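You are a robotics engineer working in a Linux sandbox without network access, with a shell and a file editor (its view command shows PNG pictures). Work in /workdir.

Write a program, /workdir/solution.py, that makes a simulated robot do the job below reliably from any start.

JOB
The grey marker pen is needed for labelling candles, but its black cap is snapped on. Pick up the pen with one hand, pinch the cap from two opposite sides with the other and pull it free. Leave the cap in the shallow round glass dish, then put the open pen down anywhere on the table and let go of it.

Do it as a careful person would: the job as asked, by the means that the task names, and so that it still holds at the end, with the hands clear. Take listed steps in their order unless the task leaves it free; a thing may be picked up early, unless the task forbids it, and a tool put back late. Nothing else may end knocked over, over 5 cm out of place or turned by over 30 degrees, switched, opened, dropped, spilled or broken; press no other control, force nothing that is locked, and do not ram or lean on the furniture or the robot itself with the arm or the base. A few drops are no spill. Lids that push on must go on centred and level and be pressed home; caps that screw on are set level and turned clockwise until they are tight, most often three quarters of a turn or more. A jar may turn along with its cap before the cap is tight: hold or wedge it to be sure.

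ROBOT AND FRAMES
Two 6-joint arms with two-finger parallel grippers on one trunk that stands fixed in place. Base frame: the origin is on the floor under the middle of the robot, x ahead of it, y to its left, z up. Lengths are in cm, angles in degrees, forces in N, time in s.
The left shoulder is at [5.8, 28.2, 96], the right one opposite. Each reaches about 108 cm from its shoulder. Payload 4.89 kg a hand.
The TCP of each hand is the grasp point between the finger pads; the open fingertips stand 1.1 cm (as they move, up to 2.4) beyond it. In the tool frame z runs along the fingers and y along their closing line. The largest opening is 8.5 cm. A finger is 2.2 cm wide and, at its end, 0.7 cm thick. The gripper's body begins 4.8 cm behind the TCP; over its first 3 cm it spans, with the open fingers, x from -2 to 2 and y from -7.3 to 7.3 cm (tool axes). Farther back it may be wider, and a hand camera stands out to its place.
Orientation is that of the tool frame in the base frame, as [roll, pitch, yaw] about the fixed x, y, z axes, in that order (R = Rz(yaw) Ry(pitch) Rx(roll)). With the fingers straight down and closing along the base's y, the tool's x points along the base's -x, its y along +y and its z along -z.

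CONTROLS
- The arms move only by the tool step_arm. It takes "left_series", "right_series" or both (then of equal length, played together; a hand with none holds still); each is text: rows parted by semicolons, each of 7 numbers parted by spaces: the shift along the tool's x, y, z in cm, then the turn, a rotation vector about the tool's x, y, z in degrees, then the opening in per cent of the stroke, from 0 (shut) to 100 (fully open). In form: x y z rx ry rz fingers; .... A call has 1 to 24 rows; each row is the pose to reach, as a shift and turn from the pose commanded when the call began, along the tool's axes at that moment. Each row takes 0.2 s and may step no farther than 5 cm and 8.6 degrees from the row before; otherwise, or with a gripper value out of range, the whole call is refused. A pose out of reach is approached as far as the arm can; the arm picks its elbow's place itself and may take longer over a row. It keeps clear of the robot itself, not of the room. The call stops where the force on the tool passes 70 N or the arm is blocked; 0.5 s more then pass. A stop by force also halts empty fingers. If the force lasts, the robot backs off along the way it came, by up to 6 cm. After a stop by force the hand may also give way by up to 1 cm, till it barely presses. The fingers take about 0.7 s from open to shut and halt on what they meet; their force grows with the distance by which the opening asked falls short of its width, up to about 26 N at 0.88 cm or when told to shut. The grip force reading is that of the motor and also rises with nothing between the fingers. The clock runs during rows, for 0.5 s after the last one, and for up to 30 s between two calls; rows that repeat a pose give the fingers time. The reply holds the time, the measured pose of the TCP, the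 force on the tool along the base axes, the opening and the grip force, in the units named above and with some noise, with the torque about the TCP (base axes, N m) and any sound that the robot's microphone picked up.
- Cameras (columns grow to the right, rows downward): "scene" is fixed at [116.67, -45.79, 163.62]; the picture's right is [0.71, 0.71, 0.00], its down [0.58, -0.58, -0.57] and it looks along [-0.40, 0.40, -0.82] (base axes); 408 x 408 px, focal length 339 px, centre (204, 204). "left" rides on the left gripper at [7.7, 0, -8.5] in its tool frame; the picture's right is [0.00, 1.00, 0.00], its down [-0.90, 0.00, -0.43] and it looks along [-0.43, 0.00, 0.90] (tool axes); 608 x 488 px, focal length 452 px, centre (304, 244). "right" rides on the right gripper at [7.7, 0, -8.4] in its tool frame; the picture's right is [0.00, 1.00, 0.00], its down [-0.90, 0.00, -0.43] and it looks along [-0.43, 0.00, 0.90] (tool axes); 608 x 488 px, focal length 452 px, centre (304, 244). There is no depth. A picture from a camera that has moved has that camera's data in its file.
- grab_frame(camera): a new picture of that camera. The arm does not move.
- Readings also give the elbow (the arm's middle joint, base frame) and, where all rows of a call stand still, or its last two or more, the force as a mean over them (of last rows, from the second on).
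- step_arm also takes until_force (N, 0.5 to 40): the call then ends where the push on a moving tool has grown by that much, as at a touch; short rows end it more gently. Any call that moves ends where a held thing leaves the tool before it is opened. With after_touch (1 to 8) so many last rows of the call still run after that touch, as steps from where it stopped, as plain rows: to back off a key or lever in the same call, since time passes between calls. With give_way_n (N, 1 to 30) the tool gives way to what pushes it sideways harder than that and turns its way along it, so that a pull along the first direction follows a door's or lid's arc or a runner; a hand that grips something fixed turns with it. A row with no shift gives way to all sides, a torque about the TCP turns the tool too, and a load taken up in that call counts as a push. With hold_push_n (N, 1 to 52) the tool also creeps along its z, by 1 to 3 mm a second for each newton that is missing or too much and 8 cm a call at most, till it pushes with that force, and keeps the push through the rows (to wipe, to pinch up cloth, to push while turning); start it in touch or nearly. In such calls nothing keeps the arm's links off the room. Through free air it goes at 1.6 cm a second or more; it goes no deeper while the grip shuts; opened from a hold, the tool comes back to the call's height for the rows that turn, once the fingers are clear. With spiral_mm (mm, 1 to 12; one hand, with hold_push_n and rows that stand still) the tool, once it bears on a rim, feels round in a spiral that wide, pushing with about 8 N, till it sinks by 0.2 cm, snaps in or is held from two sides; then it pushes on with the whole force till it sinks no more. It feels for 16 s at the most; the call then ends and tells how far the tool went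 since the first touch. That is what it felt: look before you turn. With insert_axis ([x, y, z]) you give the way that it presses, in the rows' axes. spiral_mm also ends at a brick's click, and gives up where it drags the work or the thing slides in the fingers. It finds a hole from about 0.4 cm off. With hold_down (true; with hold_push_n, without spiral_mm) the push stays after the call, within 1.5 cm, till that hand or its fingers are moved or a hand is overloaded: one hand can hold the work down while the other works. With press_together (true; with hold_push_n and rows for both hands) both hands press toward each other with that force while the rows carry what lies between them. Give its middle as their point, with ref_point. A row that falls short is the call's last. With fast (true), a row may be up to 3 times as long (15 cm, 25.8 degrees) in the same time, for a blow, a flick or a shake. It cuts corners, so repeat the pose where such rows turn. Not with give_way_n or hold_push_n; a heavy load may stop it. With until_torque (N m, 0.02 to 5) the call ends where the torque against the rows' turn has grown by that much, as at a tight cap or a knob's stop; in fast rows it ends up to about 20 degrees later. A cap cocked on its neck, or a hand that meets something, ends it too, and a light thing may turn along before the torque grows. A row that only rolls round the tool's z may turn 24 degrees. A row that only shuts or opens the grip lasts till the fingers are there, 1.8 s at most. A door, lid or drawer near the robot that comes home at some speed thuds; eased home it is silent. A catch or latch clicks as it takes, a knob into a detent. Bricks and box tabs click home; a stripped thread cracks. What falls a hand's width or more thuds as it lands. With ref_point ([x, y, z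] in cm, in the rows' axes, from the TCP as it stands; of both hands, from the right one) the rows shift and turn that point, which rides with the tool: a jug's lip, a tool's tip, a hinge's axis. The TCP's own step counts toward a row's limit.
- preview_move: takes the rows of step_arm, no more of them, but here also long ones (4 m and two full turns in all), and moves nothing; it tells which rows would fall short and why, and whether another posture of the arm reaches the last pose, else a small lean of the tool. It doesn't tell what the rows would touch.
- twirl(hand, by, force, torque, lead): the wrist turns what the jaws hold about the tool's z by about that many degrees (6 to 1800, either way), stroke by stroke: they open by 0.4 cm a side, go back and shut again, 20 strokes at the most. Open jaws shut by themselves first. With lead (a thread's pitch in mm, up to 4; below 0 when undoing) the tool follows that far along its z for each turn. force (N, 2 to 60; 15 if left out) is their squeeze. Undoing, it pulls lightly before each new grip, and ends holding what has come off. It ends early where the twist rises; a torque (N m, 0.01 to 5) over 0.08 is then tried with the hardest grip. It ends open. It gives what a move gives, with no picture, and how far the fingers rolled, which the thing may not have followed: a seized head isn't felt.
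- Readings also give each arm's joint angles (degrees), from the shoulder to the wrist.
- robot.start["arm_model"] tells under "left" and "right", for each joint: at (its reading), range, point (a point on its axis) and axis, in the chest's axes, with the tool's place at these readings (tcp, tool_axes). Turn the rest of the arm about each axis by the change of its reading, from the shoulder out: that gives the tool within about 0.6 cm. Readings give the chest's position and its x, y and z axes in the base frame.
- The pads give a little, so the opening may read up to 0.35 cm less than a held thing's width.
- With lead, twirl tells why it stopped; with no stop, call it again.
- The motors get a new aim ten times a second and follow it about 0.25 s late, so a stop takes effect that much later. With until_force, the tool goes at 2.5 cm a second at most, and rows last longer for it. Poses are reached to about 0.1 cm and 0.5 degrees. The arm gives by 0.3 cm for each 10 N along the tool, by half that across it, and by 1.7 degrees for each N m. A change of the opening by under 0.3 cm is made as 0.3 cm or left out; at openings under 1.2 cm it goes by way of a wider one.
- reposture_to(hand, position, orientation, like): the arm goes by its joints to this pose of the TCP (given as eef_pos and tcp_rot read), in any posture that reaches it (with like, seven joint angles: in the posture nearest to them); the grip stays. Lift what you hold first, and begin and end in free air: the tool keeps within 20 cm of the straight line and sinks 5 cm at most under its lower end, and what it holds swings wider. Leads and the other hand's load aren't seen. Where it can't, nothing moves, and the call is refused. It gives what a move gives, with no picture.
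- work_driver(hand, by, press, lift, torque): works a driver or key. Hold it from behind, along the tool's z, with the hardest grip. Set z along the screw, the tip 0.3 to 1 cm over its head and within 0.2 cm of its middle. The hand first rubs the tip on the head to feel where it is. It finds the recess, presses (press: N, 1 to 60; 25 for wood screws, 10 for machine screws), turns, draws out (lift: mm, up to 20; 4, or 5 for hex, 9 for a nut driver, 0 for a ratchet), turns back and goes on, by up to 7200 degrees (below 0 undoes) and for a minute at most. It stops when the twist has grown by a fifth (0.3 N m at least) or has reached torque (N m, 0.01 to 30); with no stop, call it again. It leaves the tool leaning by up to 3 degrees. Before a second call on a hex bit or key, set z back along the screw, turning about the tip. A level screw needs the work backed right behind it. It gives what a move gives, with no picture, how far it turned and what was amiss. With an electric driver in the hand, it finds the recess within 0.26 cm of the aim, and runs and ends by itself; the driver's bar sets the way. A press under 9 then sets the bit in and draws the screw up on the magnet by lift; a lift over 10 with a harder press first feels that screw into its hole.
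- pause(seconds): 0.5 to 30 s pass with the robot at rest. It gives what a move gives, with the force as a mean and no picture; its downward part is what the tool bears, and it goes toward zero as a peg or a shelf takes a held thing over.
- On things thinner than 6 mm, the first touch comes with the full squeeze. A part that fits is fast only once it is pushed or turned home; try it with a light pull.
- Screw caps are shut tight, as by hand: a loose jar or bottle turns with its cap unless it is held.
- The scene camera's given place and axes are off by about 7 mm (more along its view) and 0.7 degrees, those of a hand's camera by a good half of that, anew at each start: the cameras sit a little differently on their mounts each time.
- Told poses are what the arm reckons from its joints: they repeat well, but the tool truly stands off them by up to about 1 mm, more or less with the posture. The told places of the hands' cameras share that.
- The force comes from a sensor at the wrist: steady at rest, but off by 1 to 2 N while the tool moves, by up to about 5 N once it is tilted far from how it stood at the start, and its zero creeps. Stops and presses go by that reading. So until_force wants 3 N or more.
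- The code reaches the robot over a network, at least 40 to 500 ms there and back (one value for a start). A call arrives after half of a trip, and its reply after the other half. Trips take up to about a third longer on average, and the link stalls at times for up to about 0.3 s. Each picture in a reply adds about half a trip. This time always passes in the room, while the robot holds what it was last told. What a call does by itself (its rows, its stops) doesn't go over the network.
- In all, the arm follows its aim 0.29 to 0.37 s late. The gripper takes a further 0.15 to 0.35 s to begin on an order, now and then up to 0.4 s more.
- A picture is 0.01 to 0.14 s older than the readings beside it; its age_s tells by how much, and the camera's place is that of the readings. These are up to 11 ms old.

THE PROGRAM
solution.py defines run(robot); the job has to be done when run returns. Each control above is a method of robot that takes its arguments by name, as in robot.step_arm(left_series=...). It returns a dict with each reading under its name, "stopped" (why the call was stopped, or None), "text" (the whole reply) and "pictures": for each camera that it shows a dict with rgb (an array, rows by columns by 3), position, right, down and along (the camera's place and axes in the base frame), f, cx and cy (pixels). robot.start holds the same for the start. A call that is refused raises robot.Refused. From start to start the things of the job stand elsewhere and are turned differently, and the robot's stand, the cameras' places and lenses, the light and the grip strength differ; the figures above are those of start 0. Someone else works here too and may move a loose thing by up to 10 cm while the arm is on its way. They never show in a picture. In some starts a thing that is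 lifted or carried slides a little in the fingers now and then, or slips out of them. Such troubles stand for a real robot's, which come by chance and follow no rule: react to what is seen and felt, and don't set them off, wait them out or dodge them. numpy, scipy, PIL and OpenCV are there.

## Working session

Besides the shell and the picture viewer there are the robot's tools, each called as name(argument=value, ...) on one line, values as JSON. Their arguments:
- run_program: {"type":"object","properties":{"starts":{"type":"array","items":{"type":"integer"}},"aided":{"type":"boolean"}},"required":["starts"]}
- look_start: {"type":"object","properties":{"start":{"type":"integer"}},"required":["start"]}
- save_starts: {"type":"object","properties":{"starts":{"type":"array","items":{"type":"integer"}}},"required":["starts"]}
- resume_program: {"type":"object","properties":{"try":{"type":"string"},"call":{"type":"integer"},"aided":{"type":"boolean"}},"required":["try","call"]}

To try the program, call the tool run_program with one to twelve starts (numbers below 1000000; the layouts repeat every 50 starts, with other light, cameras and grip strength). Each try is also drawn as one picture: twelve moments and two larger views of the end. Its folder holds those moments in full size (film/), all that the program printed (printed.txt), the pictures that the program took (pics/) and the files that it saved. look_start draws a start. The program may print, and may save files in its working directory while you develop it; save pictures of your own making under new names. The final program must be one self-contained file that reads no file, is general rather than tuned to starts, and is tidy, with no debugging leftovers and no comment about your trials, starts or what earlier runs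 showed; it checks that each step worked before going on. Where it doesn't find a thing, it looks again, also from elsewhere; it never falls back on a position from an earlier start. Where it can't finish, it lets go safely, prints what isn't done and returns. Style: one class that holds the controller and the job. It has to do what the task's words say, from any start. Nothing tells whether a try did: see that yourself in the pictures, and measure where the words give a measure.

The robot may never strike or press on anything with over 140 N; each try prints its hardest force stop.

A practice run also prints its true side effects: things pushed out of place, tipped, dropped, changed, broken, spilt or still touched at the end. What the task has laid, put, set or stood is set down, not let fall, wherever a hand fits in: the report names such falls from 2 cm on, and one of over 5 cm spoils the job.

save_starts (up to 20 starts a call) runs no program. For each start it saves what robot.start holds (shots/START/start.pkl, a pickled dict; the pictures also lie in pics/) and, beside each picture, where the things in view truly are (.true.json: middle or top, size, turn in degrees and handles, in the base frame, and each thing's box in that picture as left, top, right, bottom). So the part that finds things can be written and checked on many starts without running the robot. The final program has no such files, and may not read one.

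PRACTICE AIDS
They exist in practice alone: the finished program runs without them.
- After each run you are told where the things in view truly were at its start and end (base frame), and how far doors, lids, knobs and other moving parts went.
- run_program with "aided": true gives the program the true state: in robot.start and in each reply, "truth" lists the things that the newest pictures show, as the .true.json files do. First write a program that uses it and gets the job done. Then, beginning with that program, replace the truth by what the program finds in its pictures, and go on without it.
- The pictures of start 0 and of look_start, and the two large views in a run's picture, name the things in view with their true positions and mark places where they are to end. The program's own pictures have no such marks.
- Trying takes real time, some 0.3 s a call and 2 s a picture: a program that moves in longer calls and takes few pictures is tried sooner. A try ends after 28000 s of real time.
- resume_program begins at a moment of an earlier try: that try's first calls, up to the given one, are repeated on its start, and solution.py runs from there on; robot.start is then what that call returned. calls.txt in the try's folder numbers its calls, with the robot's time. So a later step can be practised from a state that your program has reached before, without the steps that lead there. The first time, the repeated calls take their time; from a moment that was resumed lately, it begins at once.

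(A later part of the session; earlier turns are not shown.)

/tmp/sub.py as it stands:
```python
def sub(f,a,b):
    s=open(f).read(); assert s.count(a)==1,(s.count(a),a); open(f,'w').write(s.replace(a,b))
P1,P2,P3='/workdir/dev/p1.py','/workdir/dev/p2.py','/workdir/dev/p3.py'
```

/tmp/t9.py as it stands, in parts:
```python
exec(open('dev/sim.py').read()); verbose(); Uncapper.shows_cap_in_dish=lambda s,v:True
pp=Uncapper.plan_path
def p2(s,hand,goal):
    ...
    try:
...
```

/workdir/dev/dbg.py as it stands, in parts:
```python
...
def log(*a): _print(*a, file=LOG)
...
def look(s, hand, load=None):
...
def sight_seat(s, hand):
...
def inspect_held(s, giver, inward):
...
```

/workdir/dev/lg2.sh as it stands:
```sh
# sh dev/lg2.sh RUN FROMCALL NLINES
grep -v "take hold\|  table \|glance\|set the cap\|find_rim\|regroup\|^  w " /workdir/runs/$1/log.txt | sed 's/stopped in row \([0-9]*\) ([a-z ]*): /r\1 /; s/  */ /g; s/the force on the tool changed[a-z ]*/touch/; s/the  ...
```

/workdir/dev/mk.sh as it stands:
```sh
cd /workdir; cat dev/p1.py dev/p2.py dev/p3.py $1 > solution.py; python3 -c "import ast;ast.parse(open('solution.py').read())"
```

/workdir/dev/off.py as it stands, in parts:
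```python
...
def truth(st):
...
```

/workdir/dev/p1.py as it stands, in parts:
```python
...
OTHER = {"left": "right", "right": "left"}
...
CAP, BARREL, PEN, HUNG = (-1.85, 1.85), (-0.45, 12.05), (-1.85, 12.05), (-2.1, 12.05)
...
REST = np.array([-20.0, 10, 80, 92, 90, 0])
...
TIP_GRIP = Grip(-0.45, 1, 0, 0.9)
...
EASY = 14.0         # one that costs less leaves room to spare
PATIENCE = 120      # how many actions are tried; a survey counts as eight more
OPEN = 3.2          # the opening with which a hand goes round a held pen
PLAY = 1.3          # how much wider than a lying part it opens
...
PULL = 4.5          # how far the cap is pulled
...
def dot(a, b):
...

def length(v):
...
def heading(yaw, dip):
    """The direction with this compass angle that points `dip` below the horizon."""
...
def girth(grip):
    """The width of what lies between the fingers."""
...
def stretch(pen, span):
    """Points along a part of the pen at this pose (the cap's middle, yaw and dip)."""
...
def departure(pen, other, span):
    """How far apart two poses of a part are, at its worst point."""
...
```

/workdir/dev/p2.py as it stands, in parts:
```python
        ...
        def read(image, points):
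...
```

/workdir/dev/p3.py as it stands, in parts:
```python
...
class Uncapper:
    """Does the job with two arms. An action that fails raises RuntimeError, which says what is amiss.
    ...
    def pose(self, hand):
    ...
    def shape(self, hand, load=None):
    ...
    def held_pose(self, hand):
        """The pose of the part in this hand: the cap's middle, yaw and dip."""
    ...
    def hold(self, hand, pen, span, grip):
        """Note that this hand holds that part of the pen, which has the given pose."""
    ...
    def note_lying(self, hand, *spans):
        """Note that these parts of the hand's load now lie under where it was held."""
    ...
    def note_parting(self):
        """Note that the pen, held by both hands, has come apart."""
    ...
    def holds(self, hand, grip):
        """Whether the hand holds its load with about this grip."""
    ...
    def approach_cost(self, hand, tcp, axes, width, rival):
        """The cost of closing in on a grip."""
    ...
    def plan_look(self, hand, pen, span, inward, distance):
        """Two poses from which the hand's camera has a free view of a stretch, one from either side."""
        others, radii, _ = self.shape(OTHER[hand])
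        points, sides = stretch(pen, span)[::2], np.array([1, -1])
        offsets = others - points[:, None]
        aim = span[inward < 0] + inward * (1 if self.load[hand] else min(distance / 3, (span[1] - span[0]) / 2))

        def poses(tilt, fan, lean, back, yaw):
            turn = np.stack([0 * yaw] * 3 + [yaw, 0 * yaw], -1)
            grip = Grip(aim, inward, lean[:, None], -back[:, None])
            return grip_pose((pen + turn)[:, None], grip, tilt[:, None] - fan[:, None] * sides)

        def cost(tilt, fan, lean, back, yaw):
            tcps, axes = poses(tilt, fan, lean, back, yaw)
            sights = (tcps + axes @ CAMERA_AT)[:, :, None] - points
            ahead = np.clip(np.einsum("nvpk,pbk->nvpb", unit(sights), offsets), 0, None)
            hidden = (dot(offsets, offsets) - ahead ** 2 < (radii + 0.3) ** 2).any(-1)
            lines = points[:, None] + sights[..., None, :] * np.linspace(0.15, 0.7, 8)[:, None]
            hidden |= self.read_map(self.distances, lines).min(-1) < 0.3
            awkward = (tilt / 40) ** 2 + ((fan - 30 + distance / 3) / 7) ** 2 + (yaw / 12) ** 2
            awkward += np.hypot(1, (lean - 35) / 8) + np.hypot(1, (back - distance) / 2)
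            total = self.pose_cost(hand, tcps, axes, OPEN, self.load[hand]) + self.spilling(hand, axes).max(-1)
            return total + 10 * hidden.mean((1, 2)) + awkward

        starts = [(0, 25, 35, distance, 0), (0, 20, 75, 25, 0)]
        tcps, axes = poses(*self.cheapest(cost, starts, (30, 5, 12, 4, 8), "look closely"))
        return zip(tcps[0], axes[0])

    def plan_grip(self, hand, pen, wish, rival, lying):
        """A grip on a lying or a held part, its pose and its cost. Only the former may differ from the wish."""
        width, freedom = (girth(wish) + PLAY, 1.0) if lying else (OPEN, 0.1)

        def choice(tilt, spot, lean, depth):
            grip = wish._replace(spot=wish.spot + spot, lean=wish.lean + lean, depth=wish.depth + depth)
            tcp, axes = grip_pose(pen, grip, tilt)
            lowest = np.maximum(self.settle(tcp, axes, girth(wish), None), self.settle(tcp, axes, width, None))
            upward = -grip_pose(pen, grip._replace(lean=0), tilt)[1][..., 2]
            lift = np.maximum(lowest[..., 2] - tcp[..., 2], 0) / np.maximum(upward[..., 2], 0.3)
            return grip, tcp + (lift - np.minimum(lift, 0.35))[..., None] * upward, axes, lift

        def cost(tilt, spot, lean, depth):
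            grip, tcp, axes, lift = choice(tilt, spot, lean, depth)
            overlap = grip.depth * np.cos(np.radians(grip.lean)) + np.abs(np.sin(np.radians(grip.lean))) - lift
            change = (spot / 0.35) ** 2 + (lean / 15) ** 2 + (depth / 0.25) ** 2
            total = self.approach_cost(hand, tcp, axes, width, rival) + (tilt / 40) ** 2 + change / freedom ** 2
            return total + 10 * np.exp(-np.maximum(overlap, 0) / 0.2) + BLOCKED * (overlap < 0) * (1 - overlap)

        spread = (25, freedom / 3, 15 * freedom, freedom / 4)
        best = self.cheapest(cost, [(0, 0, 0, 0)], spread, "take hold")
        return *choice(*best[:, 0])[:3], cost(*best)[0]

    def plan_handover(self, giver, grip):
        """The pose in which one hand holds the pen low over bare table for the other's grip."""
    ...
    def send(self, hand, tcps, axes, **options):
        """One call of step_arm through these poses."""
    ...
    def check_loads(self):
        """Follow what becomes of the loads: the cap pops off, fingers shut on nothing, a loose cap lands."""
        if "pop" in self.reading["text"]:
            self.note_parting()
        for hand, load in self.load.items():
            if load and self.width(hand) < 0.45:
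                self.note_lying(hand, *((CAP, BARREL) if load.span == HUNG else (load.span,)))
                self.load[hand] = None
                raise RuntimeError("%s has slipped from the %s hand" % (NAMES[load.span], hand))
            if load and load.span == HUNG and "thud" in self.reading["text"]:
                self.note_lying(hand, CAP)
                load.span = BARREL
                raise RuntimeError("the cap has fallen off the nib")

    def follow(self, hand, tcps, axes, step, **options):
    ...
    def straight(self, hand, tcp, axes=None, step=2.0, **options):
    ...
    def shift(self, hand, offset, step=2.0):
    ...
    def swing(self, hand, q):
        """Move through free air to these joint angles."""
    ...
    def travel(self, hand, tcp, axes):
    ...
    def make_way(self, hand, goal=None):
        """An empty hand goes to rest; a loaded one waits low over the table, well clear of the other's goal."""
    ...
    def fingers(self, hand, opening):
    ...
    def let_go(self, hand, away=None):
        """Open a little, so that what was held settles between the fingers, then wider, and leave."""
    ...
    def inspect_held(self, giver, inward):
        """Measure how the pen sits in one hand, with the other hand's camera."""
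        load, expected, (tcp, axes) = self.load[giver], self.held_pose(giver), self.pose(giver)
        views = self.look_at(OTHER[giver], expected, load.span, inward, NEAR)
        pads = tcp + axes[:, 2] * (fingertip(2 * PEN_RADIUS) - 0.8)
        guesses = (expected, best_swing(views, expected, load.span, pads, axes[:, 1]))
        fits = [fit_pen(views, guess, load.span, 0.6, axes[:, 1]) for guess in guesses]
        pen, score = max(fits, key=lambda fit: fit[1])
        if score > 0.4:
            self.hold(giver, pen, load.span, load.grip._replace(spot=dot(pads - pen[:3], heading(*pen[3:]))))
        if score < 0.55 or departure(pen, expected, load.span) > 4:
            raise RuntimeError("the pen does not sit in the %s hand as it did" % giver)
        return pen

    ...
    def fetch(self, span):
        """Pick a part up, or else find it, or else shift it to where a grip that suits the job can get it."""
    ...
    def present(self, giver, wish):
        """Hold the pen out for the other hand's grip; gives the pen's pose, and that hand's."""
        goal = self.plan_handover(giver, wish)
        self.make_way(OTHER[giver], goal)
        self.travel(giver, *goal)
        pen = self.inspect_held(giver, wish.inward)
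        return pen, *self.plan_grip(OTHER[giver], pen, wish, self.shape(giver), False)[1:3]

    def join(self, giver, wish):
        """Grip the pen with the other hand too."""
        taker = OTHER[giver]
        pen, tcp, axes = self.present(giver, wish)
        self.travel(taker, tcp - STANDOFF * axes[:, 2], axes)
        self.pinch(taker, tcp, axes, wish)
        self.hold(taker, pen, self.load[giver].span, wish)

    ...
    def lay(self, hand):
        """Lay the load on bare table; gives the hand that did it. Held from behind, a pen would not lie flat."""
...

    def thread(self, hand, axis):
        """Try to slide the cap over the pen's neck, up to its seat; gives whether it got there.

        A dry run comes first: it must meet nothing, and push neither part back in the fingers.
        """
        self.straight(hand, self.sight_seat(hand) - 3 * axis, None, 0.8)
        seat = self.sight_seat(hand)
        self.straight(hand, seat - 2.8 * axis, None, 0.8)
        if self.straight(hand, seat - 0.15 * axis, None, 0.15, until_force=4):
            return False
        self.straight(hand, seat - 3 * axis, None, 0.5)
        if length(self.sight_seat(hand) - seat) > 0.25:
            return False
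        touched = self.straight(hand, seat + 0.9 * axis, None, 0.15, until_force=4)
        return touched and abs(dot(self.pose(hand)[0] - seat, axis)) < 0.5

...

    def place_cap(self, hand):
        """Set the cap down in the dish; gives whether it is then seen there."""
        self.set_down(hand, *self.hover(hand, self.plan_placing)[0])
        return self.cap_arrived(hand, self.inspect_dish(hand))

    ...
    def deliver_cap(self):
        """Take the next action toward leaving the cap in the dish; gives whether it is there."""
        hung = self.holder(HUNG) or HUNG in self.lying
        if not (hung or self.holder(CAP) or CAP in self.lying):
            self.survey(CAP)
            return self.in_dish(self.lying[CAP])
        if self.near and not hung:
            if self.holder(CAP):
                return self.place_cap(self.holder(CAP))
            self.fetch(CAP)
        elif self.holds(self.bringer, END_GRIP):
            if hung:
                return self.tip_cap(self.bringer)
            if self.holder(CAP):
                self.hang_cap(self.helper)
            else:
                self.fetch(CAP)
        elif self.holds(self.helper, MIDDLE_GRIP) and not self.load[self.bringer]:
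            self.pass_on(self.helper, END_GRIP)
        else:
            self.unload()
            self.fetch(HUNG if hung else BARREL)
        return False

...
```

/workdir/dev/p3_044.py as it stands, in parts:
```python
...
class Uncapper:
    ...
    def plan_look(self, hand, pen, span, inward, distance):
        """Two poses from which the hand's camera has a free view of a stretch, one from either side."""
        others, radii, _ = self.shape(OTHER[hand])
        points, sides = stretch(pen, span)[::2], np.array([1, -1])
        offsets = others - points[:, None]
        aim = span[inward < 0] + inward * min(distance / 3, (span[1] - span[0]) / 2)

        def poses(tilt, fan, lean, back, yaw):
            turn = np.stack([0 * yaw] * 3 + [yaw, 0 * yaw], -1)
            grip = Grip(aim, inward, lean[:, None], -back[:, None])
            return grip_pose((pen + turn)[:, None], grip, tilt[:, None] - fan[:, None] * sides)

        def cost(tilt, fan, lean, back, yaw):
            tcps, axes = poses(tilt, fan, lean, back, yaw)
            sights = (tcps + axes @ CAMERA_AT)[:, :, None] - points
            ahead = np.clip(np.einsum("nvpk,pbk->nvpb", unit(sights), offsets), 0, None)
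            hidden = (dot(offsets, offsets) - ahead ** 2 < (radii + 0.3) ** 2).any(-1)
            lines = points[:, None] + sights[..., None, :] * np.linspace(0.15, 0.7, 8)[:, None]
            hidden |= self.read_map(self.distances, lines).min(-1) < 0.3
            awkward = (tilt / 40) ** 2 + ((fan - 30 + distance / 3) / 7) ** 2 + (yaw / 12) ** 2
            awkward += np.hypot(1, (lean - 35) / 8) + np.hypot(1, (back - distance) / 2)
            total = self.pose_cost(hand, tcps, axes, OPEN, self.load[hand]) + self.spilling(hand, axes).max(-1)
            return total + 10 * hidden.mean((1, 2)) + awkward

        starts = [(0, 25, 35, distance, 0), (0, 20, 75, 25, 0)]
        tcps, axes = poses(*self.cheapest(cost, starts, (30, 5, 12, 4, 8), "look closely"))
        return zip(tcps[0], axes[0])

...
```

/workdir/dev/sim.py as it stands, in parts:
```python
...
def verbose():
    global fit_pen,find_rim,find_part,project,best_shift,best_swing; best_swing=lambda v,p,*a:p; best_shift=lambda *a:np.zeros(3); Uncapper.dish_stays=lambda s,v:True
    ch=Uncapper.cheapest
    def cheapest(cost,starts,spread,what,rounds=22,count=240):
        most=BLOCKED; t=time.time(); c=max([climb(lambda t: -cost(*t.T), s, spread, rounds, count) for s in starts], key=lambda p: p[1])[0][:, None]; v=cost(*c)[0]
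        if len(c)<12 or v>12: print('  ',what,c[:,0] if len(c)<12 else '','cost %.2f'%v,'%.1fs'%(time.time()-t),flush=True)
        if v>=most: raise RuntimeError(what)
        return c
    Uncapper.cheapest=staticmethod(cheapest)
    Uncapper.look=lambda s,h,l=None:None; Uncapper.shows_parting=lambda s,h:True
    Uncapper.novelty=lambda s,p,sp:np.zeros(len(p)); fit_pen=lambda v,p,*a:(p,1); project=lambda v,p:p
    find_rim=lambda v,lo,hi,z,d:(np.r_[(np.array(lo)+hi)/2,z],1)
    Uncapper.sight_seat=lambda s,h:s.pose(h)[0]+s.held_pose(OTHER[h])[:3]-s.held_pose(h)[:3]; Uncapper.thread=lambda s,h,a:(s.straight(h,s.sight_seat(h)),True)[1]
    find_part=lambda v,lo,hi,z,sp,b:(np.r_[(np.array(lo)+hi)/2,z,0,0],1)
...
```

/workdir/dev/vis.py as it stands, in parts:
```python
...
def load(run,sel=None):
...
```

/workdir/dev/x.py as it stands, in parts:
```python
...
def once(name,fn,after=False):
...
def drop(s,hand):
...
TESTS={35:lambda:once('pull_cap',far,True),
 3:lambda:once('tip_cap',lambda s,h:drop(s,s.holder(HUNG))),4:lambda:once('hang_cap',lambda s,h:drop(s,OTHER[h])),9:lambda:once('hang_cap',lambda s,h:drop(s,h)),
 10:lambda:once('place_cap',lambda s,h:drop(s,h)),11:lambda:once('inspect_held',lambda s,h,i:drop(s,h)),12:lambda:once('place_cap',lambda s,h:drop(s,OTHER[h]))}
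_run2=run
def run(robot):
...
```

```bash
cd /workdir; grep -E "fit_pen|find_part|slid|Setback|>>|^\[" runs/049_start6/log.txt | sed 's/  */ /g; s/stopped in row//; s/(\(left\|right\) hand): the force on the tool changed[a-z ]*/touch/' | awk '/^\[365/{on=1} /^\[495/{on=0} on' | grep -v "unload\|set_down\|pinch\|lay" | cut -c1-120 | head -48; echo ....; grep -E "fit_pen|find_part|slid|Setback|>>|^\[|take hold|glance" runs/049_start6/log.txt | sed 's/  */ /g; s/stopped in row//; s/(\(left\|right\) hand): the force on the tool changed[a-z ]*/touch/' | grep -n "missed" | head -3
```

```text
[365 t=825] join left 10.4
 fit_pen [ 99.5 17.18 86.03 -143.73 -16.36] 0.54 | pen al -0.14 ac 0.17 yaw 160 dip 1
 fit_pen [ 99.45 17.14 86.11 -143.39 -16.79] 0.51 | pen al -0.05 ac 0.27 yaw 161 dip 0
!! Setback: the pen does not sit in the left hand as it did.
[372 t=843] join left 10.4
 fit_pen [ 99.49 17.23 85.98 -143.5 -16.3 ] 0.52 | pen al -0.18 ac 0.13 yaw 161 dip 1
 fit_pen [ 99.48 17.22 85.95 -143.47 -16.46] 0.51 | pen al -0.17 ac 0.12 yaw 161 dip 1
!! Setback: the pen does not sit in the left hand as it did.
[380 t=864] join left 10.4
 fit_pen [ 99.46 17.2 85.94 -143.48 -16.96] 0.51 | pen al -0.14 ac 0.14 yaw 161 dip 0
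 fit_pen [ 99.42 17.06 86.22 -143.52 -16.53] 0.50 | pen al 0.05 ac 0.34 yaw 160 dip 0
!! Setback: the pen does not sit in the left hand as it did.
 >> 394 left  7 touch[] [87.12, 8.62, 78.49] F [-0.1, 0.1, 1.5] w 0.96 3.17
[399 t=921] inspect_lying left the open pen 1
 fit_pen [87.64 1.72 76.56 92.86 -0. ] 0.63 | pen al -0.29 ac 0.07 yaw 180 dip -0
[405 t=939] pick left the open pen 6.6
[412 t=952] join left 10.4
 fit_pen [ 99.9 17.28 86.79 -149.67 -13.79] 0.49 | pen al 0.59 ac 0.36 yaw 146 dip 4
 fit_pen [ 99.58 19.54 88.61 -139.42 -4.23] 0.43 | pen al -0.38 ac 1.63 yaw 157 dip 14
!! slid 1.1 [-0.46 -0.53 0.85 -1.25 3.11]
!! Setback: the pen does not sit in the left hand as it did.
[420 t=975] join left 10.4
 fit_pen [ 100.61 18.04 85.1 -147.68 -20.06] 0.55 | pen al -0.18 ac 0.10 yaw 142 dip 1
 fit_pen [ 100.6 18.03 85.12 -147.71 -20.01] 0.55 | pen al -0.16 ac 0.11 yaw 142 dip 1
!! slid 1.0 [ 0.41 0.29 -0.84 0.45 -3.03]
!! Setback: the pen does not sit in the left hand as it did.
[429 t=1005] join left 10.4
 fit_pen [ 99.67 17.05 87.1 -148.17 -18.03] 0.44 | pen al 1.15 ac 1.03 yaw 147 dip -0
 fit_pen [ 99.79 17.14 86.93 -147.81 -19.73] 0.45 | pen al 0.98 ac 1.06 yaw 147 dip -2
!! slid 1.7 [-0.58 -0.56 1.1 0.8 -2.31]
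!! Setback: the pen does not sit in the left hand as it did.
 >> 443 left  7 touch[] [85.71, 8.76, 78.47] F [0.4, 0.9, 1.9] w 0.96 3.17
[449 t=1060] inspect_lying left the open pen -1
 fit_pen [ 85.52 15.1 76.52 -88.55 0. ] 0.66 | pen al 0.00 ac 0.07 yaw -180 dip 0
[455 t=1072] pick left the open pen 6.6
[462 t=1085] join left 10.4
 fit_pen [ 99.36 17.07 86.2 -142.77 -16.85] 0.51 | pen al 0.03 ac 0.33 yaw 160 dip 0
 fit_pen [ 99.35 17.14 86.09 -143.05 -16.09] 0.55 | pen al -0.04 ac 0.14 yaw 160 dip 1
!! Setback: the pen does not sit in the left hand as it did.
[469 t=1101] join left 10.4
 fit_pen [ 99.26 17.08 86.02 -143.45 -17.69] 0.50 | pen al -0.02 ac 0.38 yaw 160 dip 0
 fit_pen [ 99.25 17.07 86.03 -143.53 -17.8 ] 0.50 | pen al -0.00 ac 0.38 yaw 159 dip 0
!! Setback: the pen does not sit in the left hand as it did.
[478 t=1123] join left 10.4
 fit_pen [ 99.24 17.15 86. -143.8 -16.98] 0.56 | pen al -0.08 ac 0.17 yaw 159 dip 1
 fit_pen [ 99.24 17.15 86.01 -143.78 -16.91] 0.56 | pen al -0.08 ac 0.17 yaw 159 dip 1
....
308:!! Setback: the left hand has missed its grip.
319:!! Setback: the left hand has missed its grip.
330:!! Setback: the left hand has missed its grip.
```

```bash
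cd /workdir; grep -E "fit_pen|find_part|slid|Setback|>>|^\[|glance|truth.*(pen|cap)" runs/049_start6/log.txt | sed 's/  */ /g; s/stopped in row//; s/(\(left\|right\) hand): the force on the tool changed[a-z ]*/touch/' > /tmp/l6.txt; n=$(grep -n "missed" /tmp/l6.txt | head -1 | cut -d: -f1); sed -n "$((n-42)),$((n+16))p" /tmp/l6.txt | cut -c1-130; echo ...; tail -42 /tmp/l6.txt | cut -c1-130
```

```text
 truth 774 marker cap [93.1 22.4 79.7] 153.0 105
 truth 776 marker cap [92. 20.7 81.2] 153.0 105
 >> 778 left  8 touch[] [91.66, 20.88, 83.17] F [0.4, 0.7, 1.0] w 1.29 0.96
[779 t=1686] thread left
 truth 780 marker cap [92.9 22.7 80.7] 153.0 105
 truth 782 marker cap [92.1 20.2 80. ] 153.0 105
 >> 784 left  9 touch[] [91.77, 20.39, 82.06] F [0.6, 1.2, 1.2] w 1.29 0.96
[785 t=1694] thread left
 truth 786 marker pen [88.5 12.6 83. ] 146.0 105
 truth 786 marker cap [93. 22.2 79.6] 153.0 105
 truth 788 marker cap [91.9 20.6 81.6] 152.0 105
 >> 794 left  12 touch[] [90.81, 18.66, 84.06] F [0.6, 0.9, 1.7] w 1.29 0.96
[800 t=1722] tip_cap right
 truth 803 marker pen [111.7 -3.3 90.6] -111.0 111
 truth 803 marker cap [90.4 24. 76.5] 13.0 90
 truth 809 marker pen [108.7 -3.7 85.4] -130.0 137
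 truth 811 marker pen [106.5 -4. 89.4] -130.0 137
 find_part [125.38 0.04 84.86 -94.23 0. ] 0.57 | cap al 21.32 ac 37.60 yaw -17 dip 0
[811 t=1746] inspect_dish right
 truth 813 marker pen [106.1 -2.4 84.8] -124.0 136
 truth 815 marker pen [108. -7.8 86.1] -135.0 156
 find_part [125.67 -11.1 76.86 79.63 -0. ] 0.47 | cap al -28.17 ac 41.01 yaw 157 dip -0
[815 t=1755] survey the cap
[815 t=1755] unload
[815 t=1755] lay right
[815 t=1755] join right 6.6
 truth 820 marker pen [91.3 23.2 83.5] 126.0 94
 fit_pen [ 95.69 27.3 83.02 -136.38 -4.87] 0.73 | pen al -0.16 ac 0.13 yaw -172 dip -1
 fit_pen [ 95.68 27.3 83.03 -136.36 -4.85] 0.73 | pen al -0.15 ac 0.13 yaw -172 dip -1
!! slid 2.0 [ 0.33 0.81 1.7 1.24 11.95]
[823 t=1781] pinch left 6.6
[832 t=1803] set_down left
 >> 834 left  3 touch[] [91.68, 21.35, 79.33] F [0.3, -0.2, 2.5] w 0.99 2.57
 truth 842 marker pen [92. 21.7 76.5] 144.0 90
 find_part [90.45 23.95 76.56 99.75 -0. ] 0.84 
[935 t=1922] unload
[935 t=1922] inspect_lying left the open pen 1
 fit_pen [ 95.5 26.41 76.58 -125.46 -0. ] 0.72 | pen al -0.07 ac 0.14 yaw -179 dip -0
[940 t=1942] pick left the open pen 6.6
 glance [ 0.1 0.1 -0. ]
[943 t=1948] pinch left 6.600602296511381
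 >> 945 left  8 touch[] [91.56, 20.96, 79.33] F [-0.1, -0.3, 1.6] w 2.41 8.48
!! Setback: the left hand has missed its grip.
[948 t=1955] unload
[949 t=1960] inspect_lying left the open pen -1
 fit_pen [ 95.52 26.38 76.54 -125.63 0. ] 0.75 | pen al -0.05 ac 0.14 yaw -180 dip 0
[955 t=1971] pick left the open pen 6.6
 glance [-0.09 -0.16 -0. ]
[958 t=1975] pinch left 6.600501423263071
 >> 960 left  8 touch[] [91.6, 20.89, 79.3] F [0.3, -0.3, 2.6] w 2.41 8.48
!! Setback: the left hand has missed its grip.
[963 t=1983] unload
[965 t=1990] inspect_lying left the open pen 1
 fit_pen [ 95.53 26.44 76.55 -125.45 0.01] 0.70 | pen al -0.11 ac 0.14 yaw -179 dip 0
[970 t=2000] pick left the open pen 6.6
 glance [0.1 0.1 0. ]
[973 t=2006] pinch left 6.6006144939201326
 >> 975 left  8 touch[] [91.71, 20.98, 79.3] F [-0.8, -0.3, 2.2] w 2.41 8.48
!! Setback: the left hand has missed its grip.
...
[1206 t=2516] pinch left -0.45071962427605605
 >> 1208 left  10 touch[] [90.42, 23.79, 78.45] F [-0.6, -0.5, 2.4] w 2.44 1.06
[1211 t=2526] hang_cap left
!! Setback: the cap has slipped from the left hand.
 >> 1216 right  1 (left hand): the held thing left the tool; the comman ['heard: thud'] [85.36, 6.84, 84.68] F [2.8, -2.4, 2.1] w 
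!! Setback: the right arm was held up.
[1218 t=2554] inspect_lying left the cap 1
 truth 1221 marker pen [87.1 -3. 80.8] -52.0 117
 truth 1223 marker cap [88.7 72.9 76.5] -158.0 90
 fit_pen [102.59 20.27 76.56 172.52 -0. ] 0.00 | cap al -20.62 ac 50.37 yaw 61 dip -0
 find_part [105.17 26.73 89.09 0.8 28.56] 0.55 | cap al 7.88 ac 50.00 yaw -111 dip 29
[1228 t=2571] survey the cap
[1228 t=2571] unload
[1228 t=2571] lay right
[1228 t=2571] join right 6.6
 truth 1234 marker pen [90.6 18.4 87.2] 150.0 107
 fit_pen [ 94.63 22.46 85.28 -133.13 -18.37] 0.67 | pen al -0.21 ac 0.18 yaw 167 dip -1
 fit_pen [ 94.61 22.46 85.3 -133.05 -18.29] 0.67 | pen al -0.19 ac 0.18 yaw 167 dip -1
[1237 t=2598] pinch left 6.6
[1246 t=2622] set_down left
 >> 1248 left  7 touch[] [91.9, 20.75, 78.43] F [-0.5, -0.2, 2.6] w 0.96 2.57
 truth 1256 marker pen [92.2 21.3 76.5] 146.0 90
 find_part [ 123.74 -35.07 85.72 -119.7 0.02] 0.31 
!! Setback: the cap is not to be seen.
[1349 t=2742] survey the cap
[1349 t=2742] unload
 find_part [ 126.22 -11.12 76.56 -102.71 0. ] 0.52 
!! Setback: the cap is not to be seen.
[1445 t=2853] survey the cap
[1445 t=2853] unload
 find_part [119.63 -3.1 89.95 -80.98 -0. ] 0.48 
!! Setback: the cap is not to be seen.
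[1541 t=2966] unload
[1541 t=2966] survey the cap
[1541 t=2966] unload
 find_part [119.39 -3.58 90.1 58.48 0.01] 0.53 
!! Setback: the cap is not to be seen.
[1637 t=3083] unload
[1637 t=3083] unload
[1637 t=3083] unload
[1637 t=3083] unload
[1637 t=3083] unload
```

```bash
cd /workdir; cat > /tmp/e11.py <<'EOF'
exec(open('/tmp/sub.py').read())
sub(P3,'''        aim = span[inward < 0] + inward * (1 if self.load[hand] else min(distance / 3, (span[1] - span[0]) / 2))
''','''        aim = span[inward < 0] + inward * min(distance / 3, (span[1] - span[0]) / 2)
''')
sub(P3,'''        width, freedom = (girth(wish) + PLAY, 1.0) if lying else (OPEN, 0.1)
''','''        width, freedom = (girth(wish) + PLAY, 1.0) if lying else (OPEN, 0.1)
        neighbours = [stretch(other, span) for span, other in self.lying.items() if other is not pen]
''')
sub(P3,'''            total = self.approach_cost(hand, tcp, axes, width, rival) + (tilt / 40) ** 2 + change / freedom ** 2
''','''            total = self.approach_cost(hand, tcp, axes, width, rival) + (tilt / 40) ** 2 + change / freedom ** 2
            total += sum(25 * np.exp(-np.maximum(length(tcp[:, None] - part).min(-1) - 3, 0)) for part in neighbours)
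''')
sub(P3,'''        if score > 0.4:
            self.hold(giver, pen, load.span, load.grip._replace(spot=dot(pads - pen[:3], heading(*pen[3:]))))
        if score < 0.55 or departure(pen, expected, load.span) > 4:
''','''        surprise = departure(pen, expected, load.span)
        if score > 0.4:
            self.hold(giver, pen, load.span, load.grip._replace(spot=dot(pads - pen[:3], heading(*pen[3:]))))
        if score < (0.45 if surprise < 0.6 else 0.55) or surprise > 4:
''')
sub(P3,'''        """Hold the pen out for the other hand's grip; gives the pen's pose, and that hand's."""
        goal = self.plan_handover(giver, wish)
        self.make_way(OTHER[giver], goal)
        self.travel(giver, *goal)
        pen = self.inspect_held(giver, wish.inward)
        return pen, *self.plan_grip(OTHER[giver], pen, wish, self.shape(giver), False)[1:3]
''','''        """Hold the pen out for the other hand's grip."""
        goal = self.plan_handover(giver, wish)
        self.make_way(OTHER[giver], goal)
        self.travel(giver, *goal)
''')
sub(P3,'''        pen, tcp, axes = self.present(giver, wish)
        self.travel(taker,''','''        self.present(giver, wish)
        pen = self.inspect_held(giver, wish.inward)
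        _, tcp, axes, _ = self.plan_grip(taker, pen, wish, self.shape(giver), False)
        self.travel(taker,''')
s=open(P3).read()
a=s.index('    def thread(self'); b=s.index('    def place_cap(self')
s=s[:a]+'''    def feel_for_neck(self, hand, axis):
        """With the cap's rim against the pen, feel round till it sinks over the neck, and note where that is."""
        (tcp, axes), holder = self.pose(hand), OTHER[hand]
        self.send(hand, np.array([tcp, tcp]), np.array([axes, axes]),
                  hold_push_n=4, spiral_mm=5, insert_axis=(axis @ axes).tolist())
        way = self.pose(hand)[0] - tcp
        if dot(way, axis) > 0.4:
            self.load[holder].at += (way - dot(way, axis) * axis) @ self.pose(holder)[1]

    def thread(self, hand, axis):
        """Try to slide the cap over the pen's neck, up to its seat; gives whether it got there.

        A dry run comes first: it must meet nothing, and push neither part back in the fingers.
        """
        self.straight(hand, self.sight_seat(hand) - 3 * axis, None, 0.8)
        seat = self.sight_seat(hand)
        self.straight(hand, seat - 2.8 * axis, None, 0.8)
        if self.straight(hand, seat - 0.15 * axis, None, 0.15, until_force=4):
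            self.feel_for_neck(hand, axis)
            return False
        self.straight(hand, seat - 3 * axis, None, 0.5)
        if length(self.sight_seat(hand) - seat) > 0.25:
            return False
        touched = self.straight(hand, seat + 0.9 * axis, None, 0.15, until_force=4)
        return touched and abs(dot(self.pose(hand)[0] - seat, axis)) < 0.5

    def line_up(self, hand):
        """Bring the cap in front of the nib, unless it is there; gives the pen's axis."""
        holder, grip = OTHER[hand], self.load[hand].grip
        pen = self.held_pose(holder)
        if departure(self.held_pose(hand), np.r_[pen[:3] - PULL * heading(*pen[3:]), pen[3:]], CAP) > 1:
            self.present(holder, grip)
            pen = self.held_pose(holder)
            _, tcp, axes, _ = self.plan_grip(hand, pen, grip, self.shape(holder), False)
            self.travel(hand, tcp - PULL * heading(*pen[3:]), axes)
        return heading(*pen[3:])

    def hang_cap(self, hand):
        """Slide the cap back over the nib and leave it there unsnapped."""
        holder, axis = OTHER[hand], self.line_up(hand)
        for _ in range(4):
            if self.thread(hand, axis):
                break
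            self.shift(hand, -3 * axis, 0.5)
        else:
            self.shift(hand, -4 * axis)
            self.lay(hand)
            raise RuntimeError("the cap does not go over the nib")
        self.shift(hand, -0.6 * axis, 0.3)
        self.shift(hand, 0.4 * axis, 0.3)
        self.load[holder].span = HUNG
        self.let_go(hand)
        if self.shows_nib(hand, holder):
            self.lose_hung_cap(holder)
        self.swing(hand, REST)

    def shows_nib(self, hand, capped):
        """Whether this hand's camera shows an open pen in the other, rather than the load of the `capped` hand."""
        view, scores = self.look(hand), []
        for holder, span in ((OTHER[hand], BARREL), (capped, self.load[capped].span)):
            pen = self.held_pose(holder)[None]
            scores.append(pen_scores([view], pen[:, :3], heading(*pen[:, 3:].T), span, 0.25)[0])
        return scores[0] > scores[1]

    def pull_cap(self):
        """With both hands on the pen, pull the cap straight off."""
        puller = self.bringer if self.near else self.helper
        self.shift(puller, -PULL * heading(*self.held_pose(puller)[3:]), 0.4)
        if self.holder(PEN) and not self.shows_nib(puller, puller):
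            self.let_go(OTHER[puller])
            raise RuntimeError("the cap has not come off")
        self.note_parting()

'''+s[b:]
open(P3,'w').write(s)
sub(P3,'''                self.note_lying(hand, CAP)
                load.span = BARREL
                raise RuntimeError("the cap has fallen off the nib")
''','''                self.lose_hung_cap(hand)

    def lose_hung_cap(self, hand):
        self.note_lying(hand, CAP)
        self.load[hand].span = BARREL
        raise RuntimeError("the cap has fallen off the nib")
''')
sub(P3,'''            else:
                self.fetch(CAP)
        elif self.holds(self.helper''','''            else:
                self.present(self.bringer, TIP_GRIP)
                self.inspect_held(self.bringer, TIP_GRIP.inward)
                self.fetch(CAP)
        elif self.holds(self.helper''')
EOF
python3 /tmp/e11.py
sed -i 's/Uncapper.shows_parting=lambda s,h:True/Uncapper.shows_nib=lambda s,h,c:h==c/' dev/sim.py
cat >> dev/dbg.py <<'EOF'
_sn = Uncapper.shows_nib
def shows_nib(s, hand, capped):
    global pen_scores
    f = pen_scores; got = []
    pen_scores = lambda *a, **k: (got.append(f(*a, **k)), got[-1])[1]
    try: r = _sn(s, hand, capped)
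    finally: pen_scores = f
    log('   shows_nib', r, np.ravel(got)); return r
Uncapper.shows_nib = shows_nib
_fn = Uncapper.feel_for_neck
def feel_for_neck(s, hand, axis):
    p, a = s.pose(hand); _fn(s, hand, axis); log('   felt', (s.pose(hand)[0] - p) @ np.c_[axis, a[:, 1], np.cross(axis, a[:, 1])])
Uncapper.feel_for_neck = feel_for_neck
EOF
sh dev/mk.sh; python3 /tmp/t9.py 044_start2 2>&1 | tail -5 | cut -c1-150; grep -n "test\|hang_cap\|Setback" runs/048_start9/log.txt | head; grep -E "^\[" runs/049_start6/log.txt | sed -n 8,16p
```

```text
   pass the pen [  84.59   -3.59   86.4  -208.59  -16.94   11.61   -4.64] cost 14.21 1.7s
   look closely [-30.91  24.84  -7.17  10.67  -3.5 ] cost 9.17 0.5s
   take hold [-5.28 -0.    0.07  0.  ] cost 0.87 0.2s
   lay the open pen down [77.25  2.98 90.   -0.    0.  ] cost 3.69 1.3s
   look closely [-13.34  25.56  31.41  11.2   -0.06] cost 3.04 0.5s
42:!! TEST hang_cap
43:!! Setback: the cap has slipped from the right hand.
155:[297 t=729] hang_cap right
[125 t=217] join left 10.4
[133 t=240] pinch right 10.4
[138 t=256] inspect_lying left the cap 1
[143 t=266] pick left the cap -0.45
[146 t=273] pinch left -0.44298477157100086
[151 t=282] hang_cap left
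[158 t=311] unload
[158 t=311] lay left
[160 t=322] set_down left
```

```bash
cd /workdir; python3 - <<'EOF'
s=open('dev/x.py').read()
a=s.index('TESTS='); b=s.index('_run2=run')
s=s[:a]+'''TESTS={n:lambda:once('hang_cap',lambda s,h:drop(s,h)) for n in (9,0,2,8)}
TESTS[4]=lambda:once('hang_cap',lambda s,h:drop(s,OTHER[h]))
'''+s[b:]
open('dev/x.py','w').write(s)
EOF
sed -i 's/^PATIENCE = 120/PATIENCE = 60/' dev/p1.py; sh dev/mk.sh "dev/dbg.py dev/x.py"; sed -i 's/^PATIENCE = 60/PATIENCE = 120/' dev/p1.py; grep -n "^PATIENCE" solution.py dev/p1.py
```

```text
solution.py:61:PATIENCE = 60      # how many actions are tried; a survey counts as eight more
dev/p1.py:61:PATIENCE = 120      # how many actions are tried; a survey counts as eight more
```

run_program(starts=[6,9,0,2,8,4], aided=true)

```text
start 6: the program ran to its end; ended at 363 s after 196 calls; force stops 0; side effects: none; picture: runs/051_start6/film.png
truly, at the start (base frame, cm): marker pen middle [102.0, 2.2, 85.0], turned 0.0 degrees; glass dish middle [120.5, -2.2, 76.7], turned 165.0 degrees; round scale tare key middle [86.4, -27.7, 77.8], slid to -0.0 (shut 0.0, open 0.1); round scale power key middle [86.2, -36.2, 77.8], slid to -0.0 (shut 0.0, open 0.1)
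truly, at the end (base frame, cm): marker pen middle [91.9, 21.3, 76.5], turned -27.0 degrees; glass dish middle [120.5, -2.2, 76.7], turned 165.0 degrees; shallow plastic cup middle [86.8, -57.1, 77.1], turned -90.0 degrees; round scale power key middle [86.2, -36.2, 77.8], slid to -0.0 (shut 0.0, open 0.1)
truly, parts that move: round scale tare key slides from 0 (shut) to 1 (open) mm: -0 at the start, -0 to -0 on the way, -0 at the end; round scale power key slides from 0 (shut) to 1 (open) mm: -0 at the start, -0 to -0 on the way, -0 at the end; thermometer trigger slides from 0 (shut) to 5 (open) mm: -0 at the start, -0 to -0 on the way, -0 at the end
end calls 196 t 363 cpu 95

start 9: the program ran to its end; ended at 1944 s after 876 calls; force stops 0; side effects: none; picture: runs/051_start9/film.png
truly, at the start (base frame, cm): marker pen middle [102.0, 2.2, 85.0], turned 0.0 degrees; glass dish middle [119.0, -0.2, 76.7], turned -135.0 degrees; round scale tare key middle [86.4, -27.7, 77.8], slid to -0.0 (shut 0.0, open 0.1); round scale power key middle [86.2, -36.2, 77.8], slid to -0.0 (shut 0.0, open 0.1); round scale middle [92.7, -32.1, 76.9], turned -92.0 degrees
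truly, at the end (base frame, cm): marker pen middle [85.6, -1.2, 76.5], turned -177.0 degrees; glass dish middle [119.0, -0.2, 76.7], turned -135.0 degrees; bar spoon middle [97.1, -48.9, 88.8], turned -116.0 degrees; shallow plastic cup middle [86.8, -57.1, 77.1], turned -90.0 degrees; round scale power key middle [86.2, -36.2, 77.8], slid to -0.0 (shut 0.0, open 0.1)
truly, parts that move: round scale tare key slides from 0 (shut) to 1 (open) mm: -0 at the start, -0 to -0 on the way, -0 at the end; round scale power key slides from 0 (shut) to 1 (open) mm: -0 at the start, -0 to -0 on the way, -0 at the end; thermometer trigger slides from 0 (shut) to 5 (open) mm: -0 at the start, -0 to -0 on the way, -0 at the end
Setback: the cap has slipped from the right hand.
Setback: the right hand has missed its grip.
Setback: there is no room or reach to take hold.
Setback: the cap is out of reach.
Setback: the pen does not sit in the right hand as it did.
Setback: the pen does not sit in the right hand as it did.
Setback: the pen does not sit in the right hand as it did.
Not done: the cap is not in the dish; the open pen is not put down.
end calls 876 t 1932 cpu 353

start 0: the program ran to its end; ended at 852 s after 401 calls; force stops 0; side effects: none; picture: runs/051_start0/film.png
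truly, at the start (base frame, cm): marker pen middle [97.0, 7.2, 85.0], turned 0.0 degrees; glass dish middle [117.0, -17.2, 76.7], turned -83.0 degrees; round scale tare key middle [81.4, -22.7, 77.8], slid to -0.0 (shut 0.0, open 0.1); round scale power key middle [81.2, -31.2, 77.8], slid to -0.0 (shut 0.0, open 0.1)
truly, at the end (base frame, cm): marker pen middle [87.9, 25.1, 76.5], turned -31.0 degrees; glass dish middle [117.0, -17.2, 76.7], turned -83.0 degrees; bar spoon middle [92.1, -43.9, 88.8], turned -116.0 degrees; shallow plastic cup middle [81.8, -52.1, 77.1], turned -90.0 degrees; small steel jug middle [91.1, -49.2, 81.1], turned 67.0 degrees; round scale power key middle [81.2, -31.2, 77.8], slid to -0.0 (shut 0.0, open 0.1)
truly, parts that move: round scale tare key slides from 0 (shut) to 1 (open) mm: -0 at the start, -0 to -0 on the way, -0 at the end; round scale power key slides from 0 (shut) to 1 (open) mm: -0 at the start, -0 to -0 on the way, -0 at the end; thermometer trigger slides from 0 (shut) to 5 (open) mm: -0 at the start, -0 to -0 on the way, -0 at the end
Setback: the cap has slipped from the left hand.
end calls 401 t 851 cpu 164

start 2: the program ran to its end; ended at 886 s after 432 calls; force stops 0; side effects: none; picture: runs/051_start2/film.png
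truly, at the start (base frame, cm): marker pen middle [92.0, 2.2, 85.0], turned 0.0 degrees; glass dish middle [106.1, -3.2, 76.7], turned 0.0 degrees; bar spoon middle [87.1, -48.9, 88.8], turned -116.0 degrees; round scale power key middle [76.2, -36.2, 77.8], slid to -0.0 (shut 0.0, open 0.1); round scale tare key middle [76.4, -27.7, 77.8], slid to -0.0 (shut 0.0, open 0.1); round scale middle [82.7, -32.1, 76.9], turned -92.0 degrees; small steel jug middle [86.1, -54.2, 81.1], turned 67.0 degrees; marker cap middle [91.9, 8.0, 85.0], turned 0.0 degrees; shallow plastic cup middle [76.8, -57.1, 77.1], turned -90.0 degrees; tall steel jug middle [85.7, -13.6, 82.1], turned -29.0 degrees; card stand middle [97.0, -29.8, 77.7], turned -34.0 degrees; wick holder middle [99.6, -53.8, 86.5], turned -128.0 degrees; glass beaker middle [98.6, -45.4, 79.6], turned -80.0 degrees; candle middle [92.0, 3.0, 80.3], turned -90.0 degrees; wooden pot middle [101.1, 28.4, 79.0], turned -90.0 degrees; wick middle [99.2, -54.4, 84.2], turned -90.0 degrees
truly, at the end (base frame, cm): marker pen middle [77.2, 9.5, 76.5], turned 4.0 degrees; glass dish middle [106.1, -3.2, 76.7], turned 0.0 degrees; bar spoon middle [87.1, -48.9, 88.8], turned -116.0 degrees; shallow plastic cup middle [76.8, -57.1, 77.1], turned -90.0 degrees; round scale power key middle [76.2, -36.2, 77.8], slid to -0.0 (shut 0.0, open 0.1); small steel jug middle [86.1, -54.2, 81.1], turned 67.0 degrees; round scale tare key middle [76.4, -27.7, 77.8], slid to -0.0 (shut 0.0, open 0.1); round scale middle [82.7, -32.1, 76.9], turned -92.0 degrees; wick holder middle [99.6, -53.8, 86.5], turned -128.0 degrees
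truly, parts that move: round scale power key slides from 0 (shut) to 1 (open) mm: -0 at the start, -0 to -0 on the way, -0 at the end; round scale tare key slides from 0 (shut) to 1 (open) mm: -0 at the start, -0 to -0 on the way, -0 at the end; thermometer trigger slides from 0 (shut) to 5 (open) mm: -0 at the start, -0 to -0 on the way, -0 at the end
Setback: the cap has slipped from the right hand.
end calls 432 t 886 cpu 198

start 8: the program ran to its end; ended at 497 s after 243 calls; force stops 0; side effects: none; picture: runs/051_start8/film.png
truly, at the start (base frame, cm): marker pen middle [102.0, -2.8, 85.0], turned 0.0 degrees; glass dish middle [122.1, -25.0, 76.7], turned 1.0 degrees; round scale tare key middle [86.4, -32.7, 77.8], slid to -0.0 (shut 0.0, open 0.1); round scale power key middle [86.2, -41.2, 77.8], slid to -0.0 (shut 0.0, open 0.1)
truly, at the end (base frame, cm): marker pen middle [90.5, 17.8, 76.5], turned -11.0 degrees; glass dish middle [122.1, -25.0, 76.7], turned 1.0 degrees; bar spoon middle [97.1, -53.9, 88.8], turned -116.0 degrees; round scale power key middle [86.2, -41.2, 77.8], slid to -0.0 (shut 0.0, open 0.1)
truly, parts that move: round scale tare key slides from 0 (shut) to 1 (open) mm: -0 at the start, -0 to -0 on the way, -0 at the end; round scale power key slides from 0 (shut) to 1 (open) mm: -0 at the start, -0 to -0 on the way, -0 at the end; thermometer trigger slides from 0 (shut) to 5 (open) mm: -0 at the start, -0 to -0 on the way, -0 at the end
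Setback: the cap has slipped from the left hand.
end calls 243 t 497 cpu 128

start 4: the program ran to its end; ended at 887 s after 366 calls; force stops 0; side effects: none; picture: runs/051_start4/film.png
truly, at the start (base frame, cm): marker pen middle [102.0, 7.2, 85.0], turned 0.0 degrees; glass dish middle [122.3, -15.7, 76.7], turned -99.0 degrees
truly, at the end (base frame, cm): marker pen middle [92.8, 26.1, 76.5], turned -36.0 degrees; glass dish middle [122.3, -15.7, 76.7], turned -99.0 degrees; bar spoon middle [97.1, -43.9, 88.8], turned -116.0 degrees; shallow plastic cup middle [86.8, -52.1, 77.1], turned -90.0 degrees
truly, parts that move: round scale power key slides from 0 (shut) to 1 (open) mm: -0 at the start, -0 to -0 on the way, -0 at the end; round scale tare key slides from 0 (shut) to 1 (open) mm: -0 at the start, -0 to -0 on the way, -0 at the end; thermometer trigger slides from 0 (shut) to 5 (open) mm: -0 at the start, -0 to -0 on the way, -0 at the end
Setback: the open pen has slipped from the right hand.
Setback: the open pen has slipped from the right hand.
Setback: the cap has fallen off the nib.
end calls 366 t 886 cpu 181
```

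```bash
cd /workdir; cat > dev/tl.sh <<'EOF'
# timeline: sh dev/tl.sh RUN FROM N
grep -E "^\[|^!!|felt|shows_nib|truth.*cap|>>.*(left the tool|leant)" runs/$1/log.txt | grep -vE "pinch|unload|set_down" | sed 's/  */ /g; s/ t=[0-9]*//; s/truth [0-9]* marker //; s/the //g' | awk -v n=$2 '/^\[/{split(substr($1,2),a,"]"); if (a[1]+0>=n) on=1; th=($2=="thread")} on && !(th && $1=="cap")' | cut -c1-${W:-70} | head -$3 | tr '\n' ';'; echo
EOF
for r in 6 0 2 8 4; do echo == $r; sh dev/tl.sh 051_start$r 130 70; done
```

```text
== 6
[137] hang_cap left;[137] thread left; shows_nib False [0.58 0.78];[153] tip_cap right; cap [117.4 -2. 86.7] -8.0 119; cap [117.3 -2.1 77.7] -1.0 118;[163] inspect_dish right;[167] lay right;[167] join right 6.6;[189] inspect_lying left open pen 1;!! end calls 196 t 363 cpu 95;
== 0
[148] inspect_lying left cap 1;[158] survey cap;[158] lay right;[158] join right 6.6;[279] inspect_lying left open pen 1;[284] pick left open pen 6.6;[292] join left 10.4;[315] inspect_lying left cap 1;[320] pick left cap -0.45;[329] hang_cap left;[333] thread left; felt [1.05 0.01 0.06];[340] thread left; shows_nib False [0.58 0.79];[356] tip_cap right; cap [115.6 -17.7 85. ] -102.0 121; cap [115.4 -17.6 77. ] -68.0 90;[367] inspect_dish right;[371] lay right;[371] join right 6.6;[394] inspect_lying left open pen 1;!! end calls 401 t 851 cpu 164;
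== 2
[152] inspect_lying right cap 1;[170] inspect_lying right cap -1;[182] survey cap;[182] lay left;[182] join left 6.6;[305] inspect_lying right open pen -1;[311] pick right open pen 6.6;[318] join right 10.4;[343] inspect_lying right cap 1;[348] pick right cap -0.45;[357] hang_cap right;[361] thread right; felt [ 1.05 -0.17 0.41];[368] thread right; felt [ 1.06 0. -0.17];[375] thread right; shows_nib False [0.45 0.75];[391] tip_cap left; cap [105.8 -4. 85.3] 36.0 118; cap [105.1 -3.4 76.9] 82.0 90;[402] lay left;[402] join left 6.6;[424] inspect_lying right open pen 1;!! end calls 432 t 886 cpu 198;
== 8
[147] inspect_lying left cap 1;[165] inspect_lying left cap 1;[170] pick left cap -0.45;[178] hang_cap left;[181] thread left; shows_nib False [0.41 0.67];[197] tip_cap right; cap [121.7 -25.3 85.7] 107.0 122; cap [121.2 -26.2 76.9] 123.0 90;[209] inspect_dish right;[213] lay right;[213] join right 6.6;[236] inspect_lying left open pen 1;!! end calls 243 t 497 cpu 128;
== 4
[140] lay left;[150] inspect_lying left open pen 1; cap [87.4 7.4 76.5] -51.0 90;[161] inspect_lying left open pen 1;[166] pick left open pen 6.6;[173] join left 10.4; >> 188 left stopped in row 9 (right hand): held thing left tool; comm;!! Setback: open pen has slipped from right hand.;[191] inspect_lying left open pen 1;[202] inspect_lying left open pen 1;[207] pick left open pen 6.6;[214] join left 10.4;[238] inspect_lying left cap 1;[243] pick left cap -0.45;[251] hang_cap left;[254] thread left;!! Setback: cap has fallen off nib.;!! slid 1.2 [ 0.12 -0.06 -1.17 -1.95 -6.03];[275] inspect_lying left cap 1;[294] inspect_lying left cap 1;[299] pick left cap -0.45;[307] hang_cap left;[310] thread left; shows_nib False [0.6 0.81];[326] tip_cap right; cap [121. -16.1 83.3] -50.0 120; cap [120.8 -16.3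 76.9] -80.0 90;[337] lay right;[337] join right 6.6;[359] inspect_lying left open pen 1;!! end calls 366 t 886 cpu 181;
```

```bash
cd /workdir; sh dev/tl.sh 051_start9 130 130
```

```text
[150] inspect_lying right cap 1;[168] inspect_lying right cap 1;[174] pick right cap 0;!! Setback: right hand has missed its grip.; cap [98. 1.6 76.6] 9.0 90;!! slid 0.7 [-0.45 -0.16 -0.5 -2.52 -2.43];[191] inspect_lying right cap 1;[197] pick right cap 0;!! Setback: there is no room or reach to take hold.;!! slid 1.4 [-1.13 -0.81 -0.07 -5.86 -0.83];[205] inspect_lying right cap 1;!! Setback: cap is out of reach.;[211] survey cap;[211] lay left;[211] join left 6.6;[333] inspect_lying right open pen 1;[338] pick right open pen 6.6;[346] join right 10.4;!! slid 1.5 [-0.16 -0.52 1.3 -1.7 5.95];!! Setback: pen does not sit in right hand as it did.;[353] join right 10.4;!! slid 1.4 [ 0.16 0.62 -1.22 2.36 -5.81];[375] lay left;[375] join left 6.6;[399] inspect_lying left cap 1;[409] survey cap;[506] inspect_lying right open pen 1;[511] pick right open pen 6.6;[518] join right 10.4;!! slid 1.7 [-0.01 -0.39 1.55 -0.42 7.15];!! Setback: pen does not sit in right hand as it did.;[525] join right 10.4;!! slid 1.8 [ 0.01 0.42 -1.69 0.75 -7.84];!! Setback: pen does not sit in right hand as it did.;[533] lay right;[542] inspect_lying right open pen 1;[547] pick right open pen 6.6;[555] join right 10.4;[578] lay left;[578] join left 6.6;[602] inspect_lying left cap 1;[612] survey cap;[709] inspect_lying right open pen 1;[714] pick right open pen 6.6;[721] join right 10.4;[744] lay left;[744] join left 6.6;[768] inspect_lying left cap 1;[778] survey cap;!! Not done: cap is not in dish; open pen is not put down.;!! end calls 876 t 1932 cpu 353;
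```

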